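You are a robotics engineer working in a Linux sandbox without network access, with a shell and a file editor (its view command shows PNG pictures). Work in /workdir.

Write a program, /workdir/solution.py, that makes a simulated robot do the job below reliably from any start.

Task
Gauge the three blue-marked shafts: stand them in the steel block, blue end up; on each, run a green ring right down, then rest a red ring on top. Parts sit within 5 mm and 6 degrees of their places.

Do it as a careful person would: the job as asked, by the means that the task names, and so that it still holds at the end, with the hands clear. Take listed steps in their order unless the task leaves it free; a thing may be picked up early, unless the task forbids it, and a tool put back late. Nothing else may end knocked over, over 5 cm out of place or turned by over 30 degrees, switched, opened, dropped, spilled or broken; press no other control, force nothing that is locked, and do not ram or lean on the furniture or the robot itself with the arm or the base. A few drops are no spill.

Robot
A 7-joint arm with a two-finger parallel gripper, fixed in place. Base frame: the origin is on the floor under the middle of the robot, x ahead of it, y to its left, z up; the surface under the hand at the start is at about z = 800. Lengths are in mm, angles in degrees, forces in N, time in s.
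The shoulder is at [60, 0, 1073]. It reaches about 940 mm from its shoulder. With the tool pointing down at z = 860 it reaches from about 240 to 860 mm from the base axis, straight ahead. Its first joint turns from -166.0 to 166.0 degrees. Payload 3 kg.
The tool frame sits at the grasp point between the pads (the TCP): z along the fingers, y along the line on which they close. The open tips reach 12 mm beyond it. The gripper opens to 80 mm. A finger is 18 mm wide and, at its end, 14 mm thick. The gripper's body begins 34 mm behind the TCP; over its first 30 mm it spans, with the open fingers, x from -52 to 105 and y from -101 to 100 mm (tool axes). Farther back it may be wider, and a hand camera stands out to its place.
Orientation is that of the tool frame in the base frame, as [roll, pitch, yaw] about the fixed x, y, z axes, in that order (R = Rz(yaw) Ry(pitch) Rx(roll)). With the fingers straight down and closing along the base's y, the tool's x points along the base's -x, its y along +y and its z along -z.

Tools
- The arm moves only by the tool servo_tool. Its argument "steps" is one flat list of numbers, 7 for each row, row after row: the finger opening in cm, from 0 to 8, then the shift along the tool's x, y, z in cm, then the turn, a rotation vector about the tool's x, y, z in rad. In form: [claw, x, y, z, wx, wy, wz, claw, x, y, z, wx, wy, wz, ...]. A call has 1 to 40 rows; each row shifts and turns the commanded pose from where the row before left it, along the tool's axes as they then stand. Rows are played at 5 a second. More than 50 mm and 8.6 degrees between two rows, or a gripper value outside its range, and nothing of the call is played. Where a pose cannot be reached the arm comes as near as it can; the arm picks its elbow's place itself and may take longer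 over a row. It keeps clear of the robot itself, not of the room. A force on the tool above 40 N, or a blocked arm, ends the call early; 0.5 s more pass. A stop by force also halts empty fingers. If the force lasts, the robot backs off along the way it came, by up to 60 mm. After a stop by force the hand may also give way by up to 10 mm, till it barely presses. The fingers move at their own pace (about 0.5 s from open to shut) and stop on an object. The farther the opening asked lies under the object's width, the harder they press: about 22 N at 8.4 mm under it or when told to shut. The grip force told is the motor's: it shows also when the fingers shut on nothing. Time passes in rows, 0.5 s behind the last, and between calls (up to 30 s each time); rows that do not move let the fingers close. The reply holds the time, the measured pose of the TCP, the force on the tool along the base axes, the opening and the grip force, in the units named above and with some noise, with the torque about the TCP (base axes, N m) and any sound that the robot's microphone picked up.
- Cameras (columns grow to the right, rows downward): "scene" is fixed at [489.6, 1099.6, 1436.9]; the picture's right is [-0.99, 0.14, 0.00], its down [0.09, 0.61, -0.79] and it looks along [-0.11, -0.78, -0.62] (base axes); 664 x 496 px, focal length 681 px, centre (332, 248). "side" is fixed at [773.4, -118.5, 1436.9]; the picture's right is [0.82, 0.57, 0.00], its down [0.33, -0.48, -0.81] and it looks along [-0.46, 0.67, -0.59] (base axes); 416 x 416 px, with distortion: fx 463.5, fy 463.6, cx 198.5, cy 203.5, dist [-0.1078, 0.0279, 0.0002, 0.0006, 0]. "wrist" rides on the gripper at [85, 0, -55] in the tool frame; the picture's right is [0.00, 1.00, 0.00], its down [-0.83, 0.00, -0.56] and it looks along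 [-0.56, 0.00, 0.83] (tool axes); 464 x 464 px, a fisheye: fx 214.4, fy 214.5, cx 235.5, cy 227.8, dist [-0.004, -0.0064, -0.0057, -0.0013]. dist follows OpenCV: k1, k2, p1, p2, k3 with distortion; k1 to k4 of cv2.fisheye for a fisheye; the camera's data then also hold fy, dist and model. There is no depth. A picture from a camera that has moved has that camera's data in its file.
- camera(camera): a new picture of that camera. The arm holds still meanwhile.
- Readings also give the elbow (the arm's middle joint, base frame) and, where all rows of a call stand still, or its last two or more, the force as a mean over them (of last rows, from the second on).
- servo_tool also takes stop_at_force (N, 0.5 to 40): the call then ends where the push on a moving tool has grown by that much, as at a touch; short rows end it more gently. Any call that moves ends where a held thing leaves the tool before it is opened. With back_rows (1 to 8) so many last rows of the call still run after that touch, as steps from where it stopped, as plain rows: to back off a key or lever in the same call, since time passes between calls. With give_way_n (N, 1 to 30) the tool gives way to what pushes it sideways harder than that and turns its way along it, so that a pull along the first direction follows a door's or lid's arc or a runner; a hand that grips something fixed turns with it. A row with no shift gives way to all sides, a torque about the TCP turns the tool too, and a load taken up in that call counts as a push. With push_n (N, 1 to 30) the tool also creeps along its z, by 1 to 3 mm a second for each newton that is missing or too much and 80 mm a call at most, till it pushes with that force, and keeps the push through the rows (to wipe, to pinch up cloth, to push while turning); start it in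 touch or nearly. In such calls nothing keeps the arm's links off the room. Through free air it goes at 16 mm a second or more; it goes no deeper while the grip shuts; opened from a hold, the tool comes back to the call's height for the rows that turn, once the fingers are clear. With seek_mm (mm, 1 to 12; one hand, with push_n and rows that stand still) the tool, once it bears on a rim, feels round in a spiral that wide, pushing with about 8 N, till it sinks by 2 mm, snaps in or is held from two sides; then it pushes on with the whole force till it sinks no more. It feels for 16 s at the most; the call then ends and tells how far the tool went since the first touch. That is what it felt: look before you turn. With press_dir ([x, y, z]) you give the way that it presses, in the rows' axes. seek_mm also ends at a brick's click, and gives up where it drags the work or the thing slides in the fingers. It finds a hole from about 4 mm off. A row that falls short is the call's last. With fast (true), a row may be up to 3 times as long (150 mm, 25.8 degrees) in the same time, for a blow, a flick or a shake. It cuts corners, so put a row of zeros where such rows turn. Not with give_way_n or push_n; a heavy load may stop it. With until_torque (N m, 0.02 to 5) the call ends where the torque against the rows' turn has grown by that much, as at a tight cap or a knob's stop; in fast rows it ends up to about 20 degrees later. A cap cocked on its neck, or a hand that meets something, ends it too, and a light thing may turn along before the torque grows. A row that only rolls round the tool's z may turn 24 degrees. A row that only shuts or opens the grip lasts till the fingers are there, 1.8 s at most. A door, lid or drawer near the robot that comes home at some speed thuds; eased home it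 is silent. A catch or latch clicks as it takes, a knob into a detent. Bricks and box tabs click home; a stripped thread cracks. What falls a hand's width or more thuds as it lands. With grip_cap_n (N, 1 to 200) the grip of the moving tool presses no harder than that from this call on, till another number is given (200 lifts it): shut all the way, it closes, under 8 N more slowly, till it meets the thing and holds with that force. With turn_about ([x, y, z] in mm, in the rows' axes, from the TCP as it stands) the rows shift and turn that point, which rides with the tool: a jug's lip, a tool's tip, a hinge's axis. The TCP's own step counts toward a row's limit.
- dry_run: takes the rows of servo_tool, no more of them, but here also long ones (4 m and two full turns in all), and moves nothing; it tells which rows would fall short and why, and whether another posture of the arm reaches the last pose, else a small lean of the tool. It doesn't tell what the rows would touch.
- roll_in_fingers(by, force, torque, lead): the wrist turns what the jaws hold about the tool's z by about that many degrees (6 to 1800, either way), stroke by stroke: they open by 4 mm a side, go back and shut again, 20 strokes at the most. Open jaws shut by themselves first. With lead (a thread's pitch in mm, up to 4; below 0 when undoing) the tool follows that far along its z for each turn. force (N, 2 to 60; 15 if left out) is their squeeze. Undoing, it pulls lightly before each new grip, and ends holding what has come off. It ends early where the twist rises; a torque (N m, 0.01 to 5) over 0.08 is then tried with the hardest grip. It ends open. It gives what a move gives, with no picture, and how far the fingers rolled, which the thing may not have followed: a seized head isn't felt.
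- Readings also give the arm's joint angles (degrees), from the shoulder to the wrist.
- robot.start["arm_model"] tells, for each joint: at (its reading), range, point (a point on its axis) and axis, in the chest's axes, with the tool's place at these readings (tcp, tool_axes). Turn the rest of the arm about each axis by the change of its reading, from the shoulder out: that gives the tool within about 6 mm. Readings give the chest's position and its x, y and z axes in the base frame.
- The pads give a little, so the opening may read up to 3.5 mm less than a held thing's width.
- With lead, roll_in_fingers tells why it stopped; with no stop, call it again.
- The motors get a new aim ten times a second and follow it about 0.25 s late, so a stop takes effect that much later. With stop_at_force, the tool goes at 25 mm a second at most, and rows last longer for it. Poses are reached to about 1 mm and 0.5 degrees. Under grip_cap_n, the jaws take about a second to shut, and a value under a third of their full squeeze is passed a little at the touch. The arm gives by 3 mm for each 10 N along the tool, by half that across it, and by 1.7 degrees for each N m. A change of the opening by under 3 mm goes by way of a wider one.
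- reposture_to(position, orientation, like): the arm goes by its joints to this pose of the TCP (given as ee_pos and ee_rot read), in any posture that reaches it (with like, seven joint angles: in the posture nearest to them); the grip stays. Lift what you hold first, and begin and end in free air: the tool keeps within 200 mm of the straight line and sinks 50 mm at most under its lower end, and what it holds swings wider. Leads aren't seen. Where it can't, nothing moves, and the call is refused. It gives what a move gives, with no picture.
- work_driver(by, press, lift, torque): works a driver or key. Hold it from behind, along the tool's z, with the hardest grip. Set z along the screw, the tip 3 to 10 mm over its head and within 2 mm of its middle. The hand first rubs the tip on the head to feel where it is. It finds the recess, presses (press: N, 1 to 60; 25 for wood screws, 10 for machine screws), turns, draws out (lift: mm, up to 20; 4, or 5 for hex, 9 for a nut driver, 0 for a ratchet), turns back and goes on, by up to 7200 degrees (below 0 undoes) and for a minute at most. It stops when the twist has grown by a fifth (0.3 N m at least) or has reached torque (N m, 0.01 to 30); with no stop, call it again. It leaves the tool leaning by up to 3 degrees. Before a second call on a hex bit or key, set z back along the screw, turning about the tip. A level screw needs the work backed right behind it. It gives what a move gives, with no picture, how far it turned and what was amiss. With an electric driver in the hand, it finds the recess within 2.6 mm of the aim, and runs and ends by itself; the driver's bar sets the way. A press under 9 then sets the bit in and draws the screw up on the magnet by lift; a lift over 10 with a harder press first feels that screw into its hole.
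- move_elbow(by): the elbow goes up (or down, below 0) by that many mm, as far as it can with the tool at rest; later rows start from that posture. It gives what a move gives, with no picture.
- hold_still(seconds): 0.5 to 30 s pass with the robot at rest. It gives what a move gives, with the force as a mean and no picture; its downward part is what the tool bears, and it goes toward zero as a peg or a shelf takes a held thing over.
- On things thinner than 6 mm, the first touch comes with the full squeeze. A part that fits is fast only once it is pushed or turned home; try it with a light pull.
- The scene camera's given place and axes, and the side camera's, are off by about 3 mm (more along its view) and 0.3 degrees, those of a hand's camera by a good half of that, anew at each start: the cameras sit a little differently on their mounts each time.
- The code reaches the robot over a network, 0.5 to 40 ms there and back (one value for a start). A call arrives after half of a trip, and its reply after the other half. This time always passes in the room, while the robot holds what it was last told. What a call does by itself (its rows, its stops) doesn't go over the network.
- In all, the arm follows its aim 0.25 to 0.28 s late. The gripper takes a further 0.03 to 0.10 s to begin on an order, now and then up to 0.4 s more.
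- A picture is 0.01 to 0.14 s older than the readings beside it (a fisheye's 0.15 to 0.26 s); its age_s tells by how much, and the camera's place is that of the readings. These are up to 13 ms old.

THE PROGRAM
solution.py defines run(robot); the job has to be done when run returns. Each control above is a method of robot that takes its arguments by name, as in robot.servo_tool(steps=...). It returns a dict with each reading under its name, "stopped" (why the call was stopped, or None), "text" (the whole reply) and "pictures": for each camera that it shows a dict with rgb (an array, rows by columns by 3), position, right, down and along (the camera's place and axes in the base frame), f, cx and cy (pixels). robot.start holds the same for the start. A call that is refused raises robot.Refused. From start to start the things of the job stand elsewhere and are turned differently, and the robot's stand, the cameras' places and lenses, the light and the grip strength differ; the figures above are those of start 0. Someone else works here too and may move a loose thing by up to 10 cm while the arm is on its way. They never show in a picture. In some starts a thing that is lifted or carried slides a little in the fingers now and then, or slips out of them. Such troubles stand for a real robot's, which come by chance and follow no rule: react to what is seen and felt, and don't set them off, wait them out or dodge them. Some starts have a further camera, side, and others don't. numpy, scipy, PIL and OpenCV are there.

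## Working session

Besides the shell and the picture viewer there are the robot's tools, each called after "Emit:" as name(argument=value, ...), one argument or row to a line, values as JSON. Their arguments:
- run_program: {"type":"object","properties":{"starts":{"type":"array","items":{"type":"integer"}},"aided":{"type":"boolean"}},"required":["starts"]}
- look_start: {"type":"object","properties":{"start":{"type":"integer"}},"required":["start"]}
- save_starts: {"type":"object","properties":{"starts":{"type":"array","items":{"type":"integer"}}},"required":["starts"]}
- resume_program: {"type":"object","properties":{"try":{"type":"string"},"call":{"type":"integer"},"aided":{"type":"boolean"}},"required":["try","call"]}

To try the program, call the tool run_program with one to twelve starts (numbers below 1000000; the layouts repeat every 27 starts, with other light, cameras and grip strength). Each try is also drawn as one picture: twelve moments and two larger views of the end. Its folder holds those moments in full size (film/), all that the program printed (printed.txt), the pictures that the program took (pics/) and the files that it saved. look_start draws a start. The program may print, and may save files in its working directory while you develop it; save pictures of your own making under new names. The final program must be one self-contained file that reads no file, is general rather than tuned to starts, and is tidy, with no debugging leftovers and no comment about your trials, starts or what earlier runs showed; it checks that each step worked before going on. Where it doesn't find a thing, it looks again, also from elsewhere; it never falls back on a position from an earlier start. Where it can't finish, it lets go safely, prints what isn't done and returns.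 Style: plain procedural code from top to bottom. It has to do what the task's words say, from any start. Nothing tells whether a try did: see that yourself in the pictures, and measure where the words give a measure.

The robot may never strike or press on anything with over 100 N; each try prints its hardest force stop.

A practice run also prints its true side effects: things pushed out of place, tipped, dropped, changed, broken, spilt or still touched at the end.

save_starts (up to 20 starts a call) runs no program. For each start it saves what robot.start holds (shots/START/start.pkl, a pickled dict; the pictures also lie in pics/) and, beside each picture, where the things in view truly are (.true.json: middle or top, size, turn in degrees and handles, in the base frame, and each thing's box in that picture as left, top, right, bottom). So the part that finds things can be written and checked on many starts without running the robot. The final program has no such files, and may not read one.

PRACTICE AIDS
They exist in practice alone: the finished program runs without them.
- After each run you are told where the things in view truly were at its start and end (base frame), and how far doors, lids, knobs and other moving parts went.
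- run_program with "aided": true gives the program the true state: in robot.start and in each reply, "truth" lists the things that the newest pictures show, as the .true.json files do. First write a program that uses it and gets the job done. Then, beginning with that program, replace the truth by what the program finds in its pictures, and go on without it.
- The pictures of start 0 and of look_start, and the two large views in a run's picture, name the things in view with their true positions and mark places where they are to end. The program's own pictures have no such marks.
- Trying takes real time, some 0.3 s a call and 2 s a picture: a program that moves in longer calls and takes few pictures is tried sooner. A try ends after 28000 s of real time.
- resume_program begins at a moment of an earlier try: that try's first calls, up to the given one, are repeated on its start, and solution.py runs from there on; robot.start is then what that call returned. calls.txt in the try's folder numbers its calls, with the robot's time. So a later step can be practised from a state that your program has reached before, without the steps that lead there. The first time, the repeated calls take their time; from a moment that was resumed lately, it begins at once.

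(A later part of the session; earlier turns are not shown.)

```bash
cd /workdir; wc -l dev/*.py; cat build.sh; cat dev/head.py dev/p1_geom.py dev/p2_motion.py
```

```text
   16 dev/collect.py
   15 dev/e8.py
   24 dev/e9.py
   42 dev/head.py
   31 dev/hooks.py
   24 dev/inject.py
   12 dev/lay.py
   21 dev/lib.py
   18 dev/odd.py
   90 dev/p1_geom.py
  217 dev/p2_motion.py
  105 dev/p3_block.py
  231 dev/p4_parts.py
  514 dev/p5_job.py
   13 dev/slips.py
   36 dev/t_block.py
   24 dev/t_cal.py
   24 dev/t_cal2.py
    7 dev/t_cal3.py
   10 dev/t_chk.py
   26 dev/t_grasp.py
   24 dev/t_hull.py
   14 dev/t_hull2.py
   20 dev/t_insp.py
   36 dev/t_lay.py
   20 dev/t_lay2.py
   16 dev/t_meas.py
   13 dev/t_moved.py
   30 dev/t_plan.py
   20 dev/t_red.py
   31 dev/t_ridge.py
   20 dev/t_ridge2.py
   22 dev/t_rim.py
   35 dev/t_ring.py
   15 dev/t_ring2.py
   29 dev/t_sgbm.py
    8 dev/t_sh.py
   13 dev/t_sh2.py
   21 dev/t_top.py
 1887 total
cd /workdir; cat dev/head.py dev/p1_geom.py dev/p2_motion.py dev/p3_block.py dev/p4_parts.py dev/p5_job.py dev/hooks.py $1 > solution.py; python3 -m pyflakes solution.py 2>/dev/null | grep -v redefin; python3 -c "exec(open('solution.py').read())"
"""Stands three shafts in the gauge block, runs a green ring down each and rests a red ring on top.

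A pose is [x, y, z, heading, tilt]: the fingers close level, across the heading, and point
down and, by the tilt, towards the heading. Lengths are in mm, angles in degrees.
"""
import cv2
import numpy as np
from scipy.ndimage import binary_closing, binary_opening, distance_transform_edt, grey_closing, map_coordinates
from scipy.optimize import least_squares
from scipy.spatial.transform import Rotation as Rot

UP = np.array([0.0, 0.0, 1.0])
STILL = np.zeros(3)
SHOULDER = np.array([60.0, 0.0, 1073.0])
MAX_REACH = 700.0                # from the shoulder to the wrist
CAMERA = np.array([85.0, 0.0, -55.0])
BENCH = 800.0
BLOCK_TOP = BENCH + 38
HOLE_PITCH, HOLE_DEPTH = 56.0, 30.0
SHAFT_HALF = 125.0
CHAMFER = 2.0                    # by which a shaft's end looks shorter from above
MARK = 99.5                      # from a shaft's middle to the middle of its blue mark
ON_REST = BENCH + 21             # height of a shaft's axis on the wooden rest
RING_HALF = 5.0                  # half of a ring's thickness
RING_OPENING = 42.0
SHAFT_TOP = BLOCK_TOP - HOLE_DEPTH + 2 * SHAFT_HALF
MARK_Z = SHAFT_TOP - SHAFT_HALF + MARK
STEP_Z = SHAFT_TOP - 12          # where a standing shaft gets its full thickness
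TALLEST, OVERHANG = 80.0, 9.0    # allowed for things on the bench that were not measured
SHAFT_TILT, RING_TILT = 56.0, 50.0   # tilts at which an upright shaft passes by the hand
SAFE_Z = SHAFT_TOP + 37          # the hand passes over standing shafts at this height

ROD = 0.07                       # the least contrast of a lying shaft
TRIES = 6                        # for each step

state = {}


class Setback(Exception):
    """A step did not work out."""


# ---------------------------------------------------------------- geometry and pictures

def unit(v):
    return v / np.linalg.norm(v, axis=-1, keepdims=True)


def level(heading):
    return np.array([np.cos(np.radians(heading)), np.sin(np.radians(heading)), 0.0])


def bearing(v):
    return np.degrees(np.arctan2(v[1], v[0]))


def wrap(angle):
    return (angle + 180) % 360 - 180


def frame(heading, tilt):
    """Tool axes: fingers down, swung towards the heading by tilt, closing across the heading."""
    h, t = level(heading), np.radians(tilt)
    z = h * np.sin(t) - UP * np.cos(t)
    x = -h * np.cos(t) - UP * np.sin(t)
    return np.c_[x, np.cross(z, x), z]


def make_view(picture, on_hand):
    return dict(picture, img=picture["rgb"].astype(np.float32), on_hand=on_hand,
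                eye=np.array(picture["position"], float),
                axes=np.array([picture["right"], picture["down"], picture["along"]], float))


def camera_pose(view, mount=None):
    """Place and axes of a view's camera; the hand camera's are corrected by its measured mount."""
    if not view["on_hand"]:
        return view["eye"], view["axes"]
    mount = state["mount"] if mount is None else mount
    return view["eye"] - state["bias"] + mount[:3] @ view["axes"], Rot.from_rotvec(mount[3:]).as_matrix() @ view["axes"]


def project(view, points, mount=None):
    eye, axes = camera_pose(view, mount)
    x, y, z = np.moveaxis((points - eye) @ axes.T, -1, 0)
    k = view.get("dist", [0] * 5)
    if view.get("model") == "fisheye":
        r = np.hypot(x, y) + 1e-9
        t = np.arctan2(r, z)
        s = t * np.polyval([k[3], k[2], k[1], k[0], 1], t * t) / r
        u, v, seen = x * s, y * s, t < 1.07
    else:
        u, v = x / np.maximum(z, 1), y / np.maximum(z, 1)
        r2 = u * u + v * v
        s, seen = np.polyval([k[4], k[1], k[0], 1], r2), (z > 1) & (r2 < 1)
        u, v = (u * s + 2 * k[2] * u * v + k[3] * (r2 + 2 * u * u),
                v * s + 2 * k[3] * u * v + k[2] * (r2 + 2 * v * v))
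    pixels = np.stack([view["f"] * u + view["cx"], view.get("fy", view["f"]) * v + view["cy"]], -1)
    return pixels, seen


def sample(view, points, image=None):
    """Colours at a 2-D array of points in space; NaN where the camera doesn't see them."""
    pixels, seen = project(view, points)
    image = view["img"] if image is None else image
    seen = seen & (pixels > 0).all(-1) & (pixels < np.array(image.shape[1::-1]) - 1).all(-1)
    out = cv2.remap(image, pixels.astype(np.float32), None, cv2.INTER_CUBIC)
    out[~seen] = np.nan
    return out


def plan_grid(centre, half, step):
    """Level square grid of points round a centre."""
    t = np.arange(-half, half + step / 2, step)
    return np.asarray(centre, float) + np.stack([*np.meshgrid(t, t), np.zeros((len(t), len(t)))], -1)


def circle(n):
    return np.array([level(a) for a in np.arange(n) * 360 / n])


def peaks(score, least, apart):
    top = (score >= cv2.dilate(score, np.ones((apart, apart), np.uint8))) & (score > least)
    rows, cols = np.nonzero(top)
    order = np.argsort(-score[rows, cols])
    return rows[order], cols[order]


def round_about(image, radius, n=12):
    """The image as seen at n places on a circle about each pixel."""
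    return np.array([np.roll(image, np.round(-radius * d[1::-1]).astype(int), (0, 1)) for d in circle(n)])


# ---------------------------------------------------------------- moving

def note(reply):
    state.update(p=np.array(reply["ee_pos"], float), gap=reply["finger_gap"], joints=reply["joint angles"],
                 R=Rot.from_euler("xyz", reply["ee_rot"], degrees=True).as_matrix())
    return reply


def make_pose(p, heading, tilt):
    """A pose, with the turn of the heading that the last joint can take at that place."""
    middle = bearing(p) + 45
    return np.array([*p, middle + wrap(heading - middle), tilt], float)


def pose():
    h, z = np.cross(state["R"][:, 1], UP), state["R"][:, 2]
    return make_pose(state["p"], bearing(h), np.degrees(np.arctan2(z @ h, -z[2])))


def in_room(point):
    """Where a point that rides with the tool is now."""
    return state["p"] + state["R"] @ point


def in_hand(point):
    return state["R"].T @ (point - state["p"])


def play(places, axes, **options):
    """Takes the tool through places and axes, a row each; tells whether it got to the end."""
    p, R = state["p"], state["R"]
    rows = []
    for q, Q in zip(places, axes):
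        rows.append([state["opening"] / 10, *(R.T @ (q - p) / 10), *Rot.from_matrix(R.T @ Q).as_rotvec()])
        p, R = q, Q
    for first in range(0, len(rows), 40):
        reply = note(state["robot"].servo_tool(steps=np.ravel(rows[first:first + 40]).tolist(), **options))
        if reply["stopped"] or any("out of reach" in key for key in reply):
            return False
    return True


def between(poses, pace=35):
    """Rows along straight lines through the poses, with a short rest at each corner."""
    rows = []
    for a, b in zip(poses, poses[1:]):
        count = int(max(np.linalg.norm((b - a)[:3]) / pace, np.linalg.norm((b - a)[3:]) / 6.5)) + 1
        rows += list(np.linspace(a, b, count + 1))
    return rows[1:]


def follow(rows, **options):
    state["trail"] += rows
    rows = rows + [rows[-1]] * 2
    return play([row[:3] for row in rows], [frame(*row[3:]) for row in rows], **options)


def shift(*legs, pace=20, **options):
    """Straight moves, one after the other, with no turn."""
    places = [state["p"]]
    for leg in legs:
        places += list(np.linspace(places[-1], places[-1] + leg, int(np.linalg.norm(leg) / pace) + 2)[1:])
    return play(places[1:], [state["R"]] * len(places), **options)


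def set_fingers(opening, **options):
    state["opening"] = opening
    shift(STILL, STILL, STILL, STILL, **options)


def arm_at(q):
    """Wrist, forearm direction, wrist axis, wrist bend and reach used at a pose, with the elbow up."""
    z = frame(*q[3:])[:, 2]
    wrist = knuckle = q[:3] - 207 * z
    for _ in range(5):
        span = wrist - SHOULDER
        out, reach = unit(span * [1, 1, 0]), np.linalg.norm(span)
        pitch = np.arcsin(span[2] / reach) - np.arccos(min(1, (47520 + reach ** 2) / (786 * reach))) - 0.21
        fore, left = out * np.cos(pitch) + UP * np.sin(pitch), np.cross(UP, out)
        sense = np.sign(np.cross(fore, z) @ left)
        axis = unit(sense * np.cross(fore, z) + 0.05 * left)
        wrist = (wrist + knuckle - 88 * unit(np.cross(z, axis))) / 2
    return wrist, fore, axis, sense * np.degrees(np.arccos(fore @ z)), reach


def within_reach(q):
    """The pose, drawn in towards the shoulder if it lies too far out."""
    q = q.copy()
    for _ in range(3):
        q[:2] -= max(0, arm_at(q)[4] - MAX_REACH) * unit(q[:2] - SHOULDER[:2])
    return q


def at_height(q, z):
    return np.array([q[0], q[1], z, q[3], q[4]])


def obstacles(done=None):
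    """Points on the block, the standing shafts and their red rings: x, y, z, radius and how much a gap counts."""
    points = [[0, 0, 0, 0, 1]]
    if "holes" in state:
        along, across = state["along"], np.cross(state["along"], UP)
        points += [[*(state["holes"][1] + a * along + b * across), 0, 3]
                   for a in np.linspace(-88, 88, 13) for b in np.linspace(-32, 32, 5)]
    for part, index in state["done"] if done is None else done:
        x, y = state["holes"][index][:2]
        if part == "shaft":
            points += [[x, y, z, 6, 1] for z in np.arange(SHAFT_TOP - 4, BLOCK_TOP, -10)]
        else:
            points += [[x, y, SHAFT_TOP - 8, 17, 1] if part == "red" else [x, y, BLOCK_TOP - 2, 16, 3]]
    return np.array(points, float)


def beyond_block(points):
    """How far points lie outside the block."""
    axes = np.c_[state["along"], level(state["normal"]), UP]
    beyond = abs((points - state["holes"][1] * [1, 1, 0]) @ axes) - [88, 32, BLOCK_TOP]
    return np.linalg.norm(beyond.clip(0), axis=-1) + beyond.max(-1).clip(None, 0)


def hand_boxes(opening):
    """Boxes round the hand, as lowest and highest corner in the tool's axes."""
    inner, outer = opening / 2, opening / 2 + 15
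    return np.array([[[-10, inner, -34], [10, outer, 12]], [[-10, -outer, -34], [10, -inner, 12]],
                     [[-24, -102, -70], [24, 102, -34]], [[-53, -22, -82], [-24, 22, -46]],
                     [[24, -26, -100], [114, 26, -49]],
                     [[-12, inner, -34], [12, outer + 12, -12]], [[-12, -outer - 12, -34], [12, -inner, -12]],
                     [[-33, -102, -105], [33, 102, -70]], [[-36, -92, -165], [36, 0, -105]],
                     [[-48, -48, -280], [48, 48, -105]]])


def clearance(poses, points, opening):
    """The least room between hand or forearm, at any of the poses, and these obstacles."""
    boxes, room = hand_boxes(opening), np.inf
    for q in poses:
        local = (points[:, :3] - q[:3]) @ frame(*q[3:])
        beyond = np.maximum(boxes[:, None, 0] - local, local - boxes[:, None, 1])
        hand = np.linalg.norm(np.maximum(beyond, 0), axis=-1) + np.minimum(beyond.max(-1), 0)
        wrist, fore, axis = arm_at(q)[:3]
        balls = wrist + np.array([[0, 0], [0, 40], [0, 85], [-70, 80], [-140, 60], [-210, 20], [-290, 0]]) @ [fore, axis]
        arm = np.linalg.norm(balls[:, None] - points[:, :3], axis=-1) - 66
        room = min(room, ((np.vstack([hand, arm]) - points[:, 3]) * points[:, 4]).min())
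    return room


def room_along(corners):
    return clearance([within_reach(q) for q in corners[:1] + between(corners, 15)], obstacles(), state["opening"])


def glide(*corners):
    """Goes through poses in free air; slowly and feeling for a touch where there is little room."""
    corners = [pose(), *corners]
    care = {"stop_at_force": 8} if room_along(corners) < 10 else {}
    if not follow([within_reach(q) for q in between(corners, 30)], **care):
        raise Setback("a move was cut short")


def travel(goal):
    """Goes to a pose: straight if there is room, else round a corner or over the top of the shafts."""
    start = pose()
    enough = min(20, room_along([start]) - 2, room_along([goal]) - 2)
    top = max(start[2], goal[2])
    for corners in ([goal], [at_height(start, top), at_height(goal, top), goal]):
        if abs(goal[3] - start[3]) < 130 and room_along([start] + corners) > enough:
            return glide(*corners)
    glide(at_height(start, max(start[2], SAFE_Z)), at_height(goal, max(goal[2], SAFE_Z)), goal)


def rise():
    """Takes the open hand up over the shafts; a tilted hand draws back from its shaft first and swings upright."""
    here = pose()
    way = [here, here + [0, 0, 20, 0, 0]]
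    if here[4] > 40:
        back = np.array([*(UP - level(here[3])), 0, 0])
        way = [here, here + 35 * back, here + 90 * back - [0, 0, 0, 0, here[4] - 20]]
        way = way if room_along(way[1:]) > 12 else [here, here + 45 * back]
    follow([within_reach(q) for q in between(way, 12)])
    if way[-1][2] < SAFE_Z:
        glide(at_height(way[-1], SAFE_Z))


def ease_arm():
    """If the arm has wound itself up, it goes high over the bench and back to its plain posture."""
    if abs(state["joints"][2]) < 30 and abs(state["joints"][4]) < 100:
        return
    shift(max(0, SAFE_Z + 110 - state["p"][2]) * UP, STILL, stop_at_force=10)
    place = (state["holes"][1] - 150 * level(state["normal"])) * [1, 1, 0] + (SAFE_Z + 110) * UP
    azimuth = bearing(place - SHOULDER)
    turned = Rot.from_matrix(frame(state["normal"], 0)).as_euler("xyz", degrees=True)
    note(state["robot"].reposture_to(position=place.tolist(), orientation=turned.tolist(),
                                     like=[azimuth, -10, 0, 110, 0, 80, azimuth - state["normal"]]))


def with_room(poses):
    """The poses, moved away from the row of holes until the hand can come down to each of them."""
    offset = np.mean(poses, 0)[:3] - state["holes"][1]
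    away = unit((offset - np.clip(offset @ state["along"], -HOLE_PITCH, HOLE_PITCH) * state["along"]) * [1, 1, 0])
    for distance in range(0, 161, 20):
        moved = [q + [*(distance * away), 0, 0] for q in poses]
        if all(room_along([at_height(q, SAFE_Z), q]) > 22 for q in moved):
            return moved
    return [at_height(q, SAFE_Z) for q in poses]


def look(camera="wrist"):
    view = make_view(state["robot"].camera(camera=camera)["pictures"][camera], camera == "wrist")
    if view["on_hand"]:
        state["views"] = state["views"][-39:] + [view]
    return view


def aim_at(target, heading, tilt, dip, distance):
    """The pose in which the hand camera sees the target at this distance, dip degrees below level."""
    eye = target - distance * (level(heading) * np.cos(np.radians(dip)) - UP * np.sin(np.radians(dip)))
    return make_pose(eye - frame(heading, tilt) @ CAMERA, heading, tilt)
```

```bash
cd /workdir; cat dev/p3_block.py dev/p4_parts.py
```

```text
# ---------------------------------------------------------------- finding the block

def ray(view, point):
    return unit(point - camera_pose(view)[0])


def lightness(colours):
    return np.log(colours.mean(-1).clip(0) + 40)


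def fit_disc(view, centre, radius, shade=lightness):
    """Middle of a level disc at whose edge the shade rises, as this view has it; None if there is none."""
    spokes, radii = circle(32), np.arange(radius - 2.5, radius + 2.5, 0.1)
    for _ in range(4):
        shades = shade(sample(view, centre + spokes[:, None] * radii[:, None]))
        if np.isnan(shades).any():
            return None
        rim = radii[np.gradient(cv2.GaussianBlur(shades, (0, 0), 2, sigmaY=0.5), axis=1).argmax(1)]
        fit = least_squares(lambda x: spokes[:, :2] @ x[:2] + x[2] - rim, [0, 0, radius], loss="cauchy", f_scale=0.3)
        centre = centre + [*fit.x[:2], 0]
    return centre if np.mean(abs(fit.fun) < 0.5) > 0.7 and abs(fit.x[2] - radius) < 1.2 else None


def find_hole_rows(view, centre, half, step=1.5):
    """Rows of three holes in a smooth top, as (score, holes), the best first."""
    grid = plan_grid([centre[0], centre[1], BLOCK_TOP], half, step)
    core = cv2.GaussianBlur(sample(view, grid).mean(-1), (0, 0), 2 / step)
    around = round_about(core, 11 / step)
    dark = np.nan_to_num((2 * around.min(0) - around.mean(0) - core) / (around.mean(0) + 10))
    rows, cols = (index[:150] for index in peaks(dark, 0.08, int(12 / step)))
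    spots, depth = grid[rows, cols], dark[rows, cols]
    found = []
    for i, j in np.argwhere(np.triu(abs(np.linalg.norm(spots[:, None] - spots, axis=-1) - 2 * HOLE_PITCH) < 9)):
        off = np.linalg.norm(spots - (spots[i] + spots[j]) / 2, axis=1)
        k = off.argmin()
        if off[k] < 3:
            along = unit(spots[j] - spots[i])
            lanes = np.array([-20, -13, 13, 20])[:, None, None] * np.cross(UP, along)
            top = sample(view, spots[k] + lanes + np.arange(-76, 77, 2)[:, None] * along).mean(-1)
            rough = np.nanmean(abs(top[:, 3:] - top[:, :-3])) / np.nanmean(top)
            found.append((depth[[i, j, k]].min() / (1 + (rough / 0.04) ** 2), spots[[i, k, j]]))
    return sorted(found, key=lambda row: -row[0])


def set_block(holes):
    """Keeps the holes from the robot's right to its left, and the heading square to their row."""
    if np.cross(holes[1], holes[2] - holes[0])[2] < 0:
        holes = holes[::-1]
    along = unit((holes[2] - holes[0]) * [1, 1, 0])
    state.update(holes=holes, along=along, normal=bearing(along) - 90)


def measure_block():
    """Looks at the holes from several sides, and fits their places and the hand camera's mount."""
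    seen, offsets = [], []
    for aside, turn, tilt, dip, distance in [(70, 0, 0, 75, 160), (40, 75, -25, 90, 140), (0, 60, 45, 45, 150),
                                             (0, 0, 25, 60, 125), (-70, 0, 0, 70, 135), (-20, -70, 0, 70, 130)]:
        travel(aim_at(state["holes"][1] + aside * state["along"], state["normal"] + turn, tilt, dip, distance))
        view = look()
        offsets.append(view["eye"] - in_room(CAMERA))
        rows = find_hole_rows(view, state["holes"][1], 100, 0.75)
        if rows and not seen:
            set_block(rows[0][1])
        for spot in rows[0][1] if rows else state["holes"]:
            middle = fit_disc(view, spot, 4.5)
            if middle is not None:
                index = np.linalg.norm(state["holes"] - middle, axis=1).argmin()
                seen.append((view, index, project(view, middle)[0]))
    if len(seen) < 9:
        return False
    state["bias"] = np.mean(offsets, 0)

    def holes_of(x):
        return x[:3] + np.outer([-1, 0, 1], level(x[3])) * HOLE_PITCH

    def misses(x):
        pixels = [(project(view, holes_of(x)[index], x[4:])[0] - pixel) / 0.3 for view, index, pixel in seen]
        return np.r_[np.arcsinh(np.ravel(pixels)), x[4:7] / 1.5, x[7:] / 0.0025, (x[2] - BLOCK_TOP) / 0.4]

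    fit = least_squares(misses, np.r_[state["holes"][1], bearing(state["along"]), state["mount"]], x_scale="jac")
    if np.median(abs(fit.fun)) > 1.6:
        return False
    state["mount"] = fit.x[4:]
    set_block(holes_of(np.r_[fit.x[:2], BLOCK_TOP, fit.x[3]]))
    state["low things"].append((state["holes"][1], state["along"], 90, 34))
    return True


def find_block(views):
    """Tries the best rows of holes in these views, then sweeps the bench with the hand camera."""
    for azimuth in (None, 45, 5, 85, 25, 65):
        try:
            if azimuth is not None:
                travel(make_pose(560 * level(azimuth) + SAFE_Z * UP, azimuth, 0))
                views = [look(), look("scene")]
            rows = [row for view in views for row in find_hole_rows(view, [350, 100], 800)]
            for score, holes in sorted(rows, key=lambda row: -row[0])[:3]:
                if score > 0.1 and 350 < np.linalg.norm(holes[1][:2]) < 1000:
                    set_block(holes)
                    if measure_block():
                        return True
        except (Setback, state["robot"].Refused) as reason:
            recover(reason)
    return False

# ---------------------------------------------------------------- finding shafts and rings

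def greenness(colours):
    return (colours[..., 1] - colours[..., 0]) / (colours[..., 1] + colours[..., 0] + 20)


def tint(colours, colour):
    return greenness(colours) * (1 if colour == "green" else -1)


def blueness(colours):
    return (colours[..., 2] - colours[..., :2].max(-1)) / (colours[..., 2] + 20)


def crossing(sights):
    """The point nearest to some (view, point on its ray), and the farthest that a ray passes by."""
    across = [np.eye(3) - np.outer(ray(view, point), ray(view, point)) for view, point in sights]
    point = np.linalg.solve(sum(across), sum(a @ p for a, (_, p) in zip(across, sights)))
    return point, max(np.linalg.norm(a @ (point - p)) for a, (_, p) in zip(across, sights))


def nearest_to_ray(spots, view, point):
    return min(spots, key=lambda spot: np.linalg.norm(np.cross(spot - point, ray(view, spot))), default=None)


def on_standing_shaft(view, point, *heights):
    """Whether what the view shows at this point lies at one of these heights on a standing shaft."""
    places = [np.array([*state["holes"][index][:2], z]) for part, index in state["done"] if part == "shaft" for z in heights]
    return any(np.linalg.norm(np.cross(point - place, ray(view, point))) < 15 for place in places)


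def find_marks(view, grid):
    """Middles of the patches on a grid of points that look like a shaft's blue mark."""
    right, down = grid[0, 1] - grid[0, 0], grid[1, 0] - grid[0, 0]
    step = np.linalg.norm(right)
    blue = (np.nan_to_num(blueness(sample(view, grid))) > 0.2).astype(np.uint8)
    blue = cv2.morphologyEx(blue, cv2.MORPH_OPEN, np.ones((2 * int(2 / step) + 1,) * 2, np.uint8))
    _, _, stats, middles = cv2.connectedComponentsWithStats(blue)
    return [grid[0, 0] + middle @ [right, down] for stat, middle in zip(stats[1:], middles[1:])
            if 70 < stat[4] * step ** 2 < 600 and max(stat[2:4]) * step < 45]


def mark_near(view, point, half):
    """The blue mark that this view shows nearest to a point, or None."""
    sight, t = ray(view, point), np.arange(-half, half, 0.4)
    right = unit(np.cross(sight, view["axes"][1]))
    grid = point + t[:, None] * right + t[:, None, None] * np.cross(sight, right)
    return nearest_to_ray(find_marks(view, grid), view, point)


def ridge(view, mark, ways, stations=np.arange(20, 216, 5)):
    """How much a bright or grey rod shows behind the mark, for each way that its blue end may point."""
    axis = mark - ways[:, None] * stations[:, None]
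    across = unit(np.cross(ways[:, None], ray(view, axis)))
    lanes = np.array([sample(view, axis + t * across) for t in (-8, -3.5, -1.2, 1.2, 3.5, 8)]).clip(0)
    bright = lanes.min(-1) / (lanes[1:5].min(-1).mean(0) + 20)
    grey = (lanes.min(-1) + 10) / (lanes.max(-1) + 10)
    contrast = [cue[1:5].mean(0) - np.maximum(cue[0], cue[5]) for cue in (bright, grey)]
    return np.nan_to_num(contrast).clip(-0.1, 0.4).mean((0, 2))


def find_shafts(view, centre, half):
    """Lying shafts, as (mark, way that the blue end points)."""
    found, ways = [], circle(360)
    for mark in find_marks(view, plan_grid([*centre[:2], ON_REST], half, 1.0)):
        score = ridge(view, mark, ways)
        if score.max() > ROD and not on_standing_shaft(view, mark, MARK_Z):
            found.append((mark, ways[score.argmax()]))
    return found


def find_rings(view, centre, half):
    """Rings that lie flat with their faces at about the centre's height, as (colour, middle of the face)."""
    grid = plan_grid(centre, half, 1.0)
    core = cv2.GaussianBlur(sample(view, grid).mean(-1), (0, 0), 1.8)
    face = round_about(core, 9).mean(0)
    found = []
    for spot in grid[peaks(np.nan_to_num((face - core) / (face + 10)), 0.2, 13)][:500]:
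        colours = sample(view, spot + circle(24)[:, None] * np.array([0, 2.5, 7.5, 10, 14.5, 24])[:, None])
        if np.isnan(colours[:, :5]).any():
            continue
        grey, green = colours.mean(-1), greenness(colours)
        face_tint, outside = np.median(green[:, 2:4]), np.median(np.nan_to_num(green[:, 5]))
        low, rim, high = np.percentile(green[:, 4], [25, 50, 75])
        if (grey[:, :2].mean() > 0.66 * np.percentile(grey[:, 2:4].max(1), 20) or face_tint > 0.12
                or np.median(blueness(colours[:, 4])) > 0.1):
            continue
        if rim > max(face_tint + 0.07, 0.04) and low > face_tint + 0.02:
            if np.percentile(abs(green[:, 2:4].clip(0) - max(face_tint, 0)), 85) < 0.15:
                found.append(("green", spot))
        elif (rim < min(max(face_tint, outside) - 0.09, face_tint, -0.08) and high < -0.02
              and face_tint > -0.35 and outside > -0.2 and np.percentile(abs(green[:, 2:4] - face_tint), 85) < 0.2):
            found.append(("red", spot))
    return found


def mat_mask(view):
    """1 where a picture shows the bench's green mat."""
    if "mat" not in view:
        logs = np.log(cv2.GaussianBlur(view["img"], (0, 0), 1) + 8)
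        hue = logs[..., [0, 2]] - logs[..., [1]]
        green = (hue[..., 0] < -0.25) & (hue[..., 1] < -0.08)
        usual = np.median(hue[green], 0) if green.sum() > 2000 else np.nan
        view["mat"] = (green & (abs(hue - usual) < [0.2, 0.13]).all(-1)).astype(np.float32)
    return view["mat"]


def mat_round(view, spot):
    return np.nan_to_num(sample(view, spot + 28 * circle(24)[None], mat_mask(view))).mean() > 0.3


def seen_free(points):
    """Which points have been seen against the mat, or lie over a thing known to be lower."""
    free = np.zeros(points.shape[:-1], bool)
    for view in state["views"]:
        free |= sample(view, points, mat_mask(view)) > 0.8
    for middle, way, length, width in state["low things"]:
        offset = points - middle
        over = (abs(offset @ way) < length) & (abs(offset @ np.cross(UP, way)) < width)
        free |= over & (offset[..., 2] > 0)
    return free


def note_low_things(view):
    """Notes where nothing tall stands though no mat shows: along the lying shafts and in front of the bench."""
    for mark, way in find_shafts(view, state["holes"][1], 480):
        state["low things"].append((mark - MARK * way + 7 * UP, way, SHAFT_HALF, 22))
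    ahead, grid = level(state["normal"]), plan_grid([*state["holes"][1][:2], BENCH], 320, 4)
    mat = grid[sample(view, grid, mat_mask(view)) > 0.8]
    if len(mat):
        edge = np.percentile((mat - state["holes"][1]) @ ahead, 1)
        state["low things"].append((grid.mean((0, 1)) + (edge - 200) * ahead, state["along"], 800, 205))


def stereo_tops(first, second, grid, step=0.75, shifts=160):
    """Height over the bench of the highest surface that two views side by side show over each point of a grid."""
    eye, centre = camera_pose(first)[0], grid.mean((0, 1)) - 10 * UP
    base = (camera_pose(second)[0] - eye) * [1, 1, 0]
    right, down = unit(base), np.cross(UP, unit(base))
    plane = centre + np.arange(-280, 220, step)[:, None] * right + np.arange(-220, 220, step)[:, None, None] * down
    images = [np.nan_to_num(sample(view, plane)).clip(0, 255).astype(np.uint8) for view in (first, second)]
    matcher = cv2.StereoSGBM_create(0, shifts, 7, 1200, 7000, disp12MaxDiff=2, uniquenessRatio=10,
                                    speckleWindowSize=200, speckleRange=2, mode=cv2.STEREO_SGBM_MODE_HH)
    parallax = matcher.compute(*images) / 16 * step
    good = (parallax > 0) & (images[0].sum(-1) > 12)
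    points = plane[good] + (parallax[good] / (parallax[good] + np.linalg.norm(base)))[:, None] * (eye - plane[good])
    cols, rows = np.round((points - grid[0, 0])[:, :2] / (grid[0, 1, 0] - grid[0, 0, 0])).astype(int).T
    inside = (np.minimum(rows, cols) >= 0) & (np.maximum(rows, cols) < len(grid))
    tops = np.full(grid.shape[:2], np.nan)
    np.fmax.at(tops, (rows[inside], cols[inside]), points[inside, 2] - BENCH)
    return tops


def room_near(middle, pair=(), step=3):
    """Gives a function that tells how far points are from whatever may stand round a ring's place.

    What hides the mat is taken to be as high as the pictures allow, up to TALLEST, unless a pair
    of views shows it to be a low, broad surface.
    """
    grid, heights = plan_grid([*middle[:2], BENCH], 150, step), np.arange(step / 2, 2 * TALLEST, step)
    top, hidden = np.zeros(grid.shape[:2]), np.linalg.norm(grid - [*middle[:2], BENCH], axis=-1) > 20
    for z in heights[heights < TALLEST]:
        if hidden.any():
            hidden[hidden] = ~seen_free(grid[None, hidden] + z * UP)[0]
        top[hidden] = z + step / 2
    top = grey_closing(top, 5)
    if pair:
        seen = stereo_tops(*pair, grid)
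        top[binary_opening(binary_closing(seen < 28, iterations=2) & ~(seen >= 28) & (top > 28), np.ones((5, 5)))] = 28
    for _, spot in find_rings(state["views"][-1], [*middle[:2], BENCH + 2 * RING_HALF], 145):
        if np.linalg.norm((spot - middle)[:2]) > 25:
            top = np.maximum(top, 12 * (np.linalg.norm((grid - spot)[..., :2], axis=-1) < 17))
    for mark, way in find_shafts(state["overview"], middle, 380):
        offset = grid - mark + MARK * way
        top = np.maximum(top, 27 * ((abs(offset @ way) < SHAFT_HALF + 3) & (abs(offset @ np.cross(UP, way)) < 7)))
    top[(beyond_block(grid) < 12) | (top <= middle[2] - RING_HALF - BENCH + step)] = 0
    disc = cv2.getStructuringElement(cv2.MORPH_ELLIPSE, (1 + 2 * round(OVERHANG / step),) * 2)
    rim = cv2.erode(cv2.dilate(top, disc, iterations=4), disc, iterations=3)
    solid = np.array([z < (top if z < TALLEST / 2 else rim) for z in heights])
    solid[0, 0, 0] = True
    field = step * np.where(solid, 0.5 - distance_transform_edt(solid), distance_transform_edt(~solid) - 0.5)
    origin = grid[0, 0] + step / 2 * UP
    return lambda points: map_coordinates(field, ((points - origin) / step).T[::-1], order=1, mode="nearest")


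def loose_rings(view):
    """Rings that lie about, as (colour, middle of the face, whether it has mat round it)."""
    found = []
    for colour, spot in find_rings(view, [*state["holes"][1][:2], BENCH + 2 * RING_HALF], 480):
        on_mat = mat_round(view, spot)
        if (np.linalg.norm(spot - state["holes"][1]) < (520 if on_mat else 260)
                and not on_standing_shaft(view, spot, BLOCK_TOP + 2 * RING_HALF, SHAFT_TOP)):
            found.append((colour, spot, on_mat))
    return found


# ---------------------------------------------------------------- seeing what is done

def hole_is_empty(view, hole):
    grey = sample(view, hole + np.array([1, 11])[:, None, None] * circle(16)).mean(-1)
    return 2 * grey[1].min() - grey[1].mean() - grey[0].mean() > 0.1 * grey[1].mean()


def mark_is_up(view, hole):
    """Whether a blue mark, with bare steel under it, shows where a seated shaft has it."""
    side = unit(np.cross(ray(view, hole), UP))
    points = hole + (MARK_Z - BLOCK_TOP + np.arange(-36, 7, 2))[:, None, None] * UP + np.arange(-3, 4)[:, None] * side
    blue = blueness(sample(view, points))
    return bool(((np.median(blue[-7:], 0) > 0.2) & (np.median(blue[:8], 0) < 0.12)).any())


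def ring_shows(view, middle, colour):
    """How much more of a ring's colour than on its face shows all along the near rim of a ring at this place."""
    toward = bearing(camera_pose(view)[0] - middle)

    def tints(radius, heights, angles):
        points = middle + np.reshape(heights, (-1, 1, 1)) * UP + radius * np.array([level(toward + a) for a in angles])
        return tint(sample(view, points), colour).max(0)

    rim = np.percentile(tints(16, [-2, 0, 2], range(-40, 41, 5)), 20)
    return np.nan_to_num(rim - max(0, np.median(tints(9, [RING_HALF], range(-130, 131, 20)))))


def ring_on_top(view, hole, colour):
    """The height of the middle of a ring of this colour at the top of a shaft, or None."""
    heights = np.arange(STEP_Z - 3, SHAFT_TOP + 10)
    shows = np.array([ring_shows(view, np.array([*hole[:2], z]), colour) for z in heights])
    if shows.max() < {"green": 0.12, "red": 0.28}[colour]:
        return None
    return np.average(heights, weights=(shows - 0.7 * shows.max()).clip(0))
```

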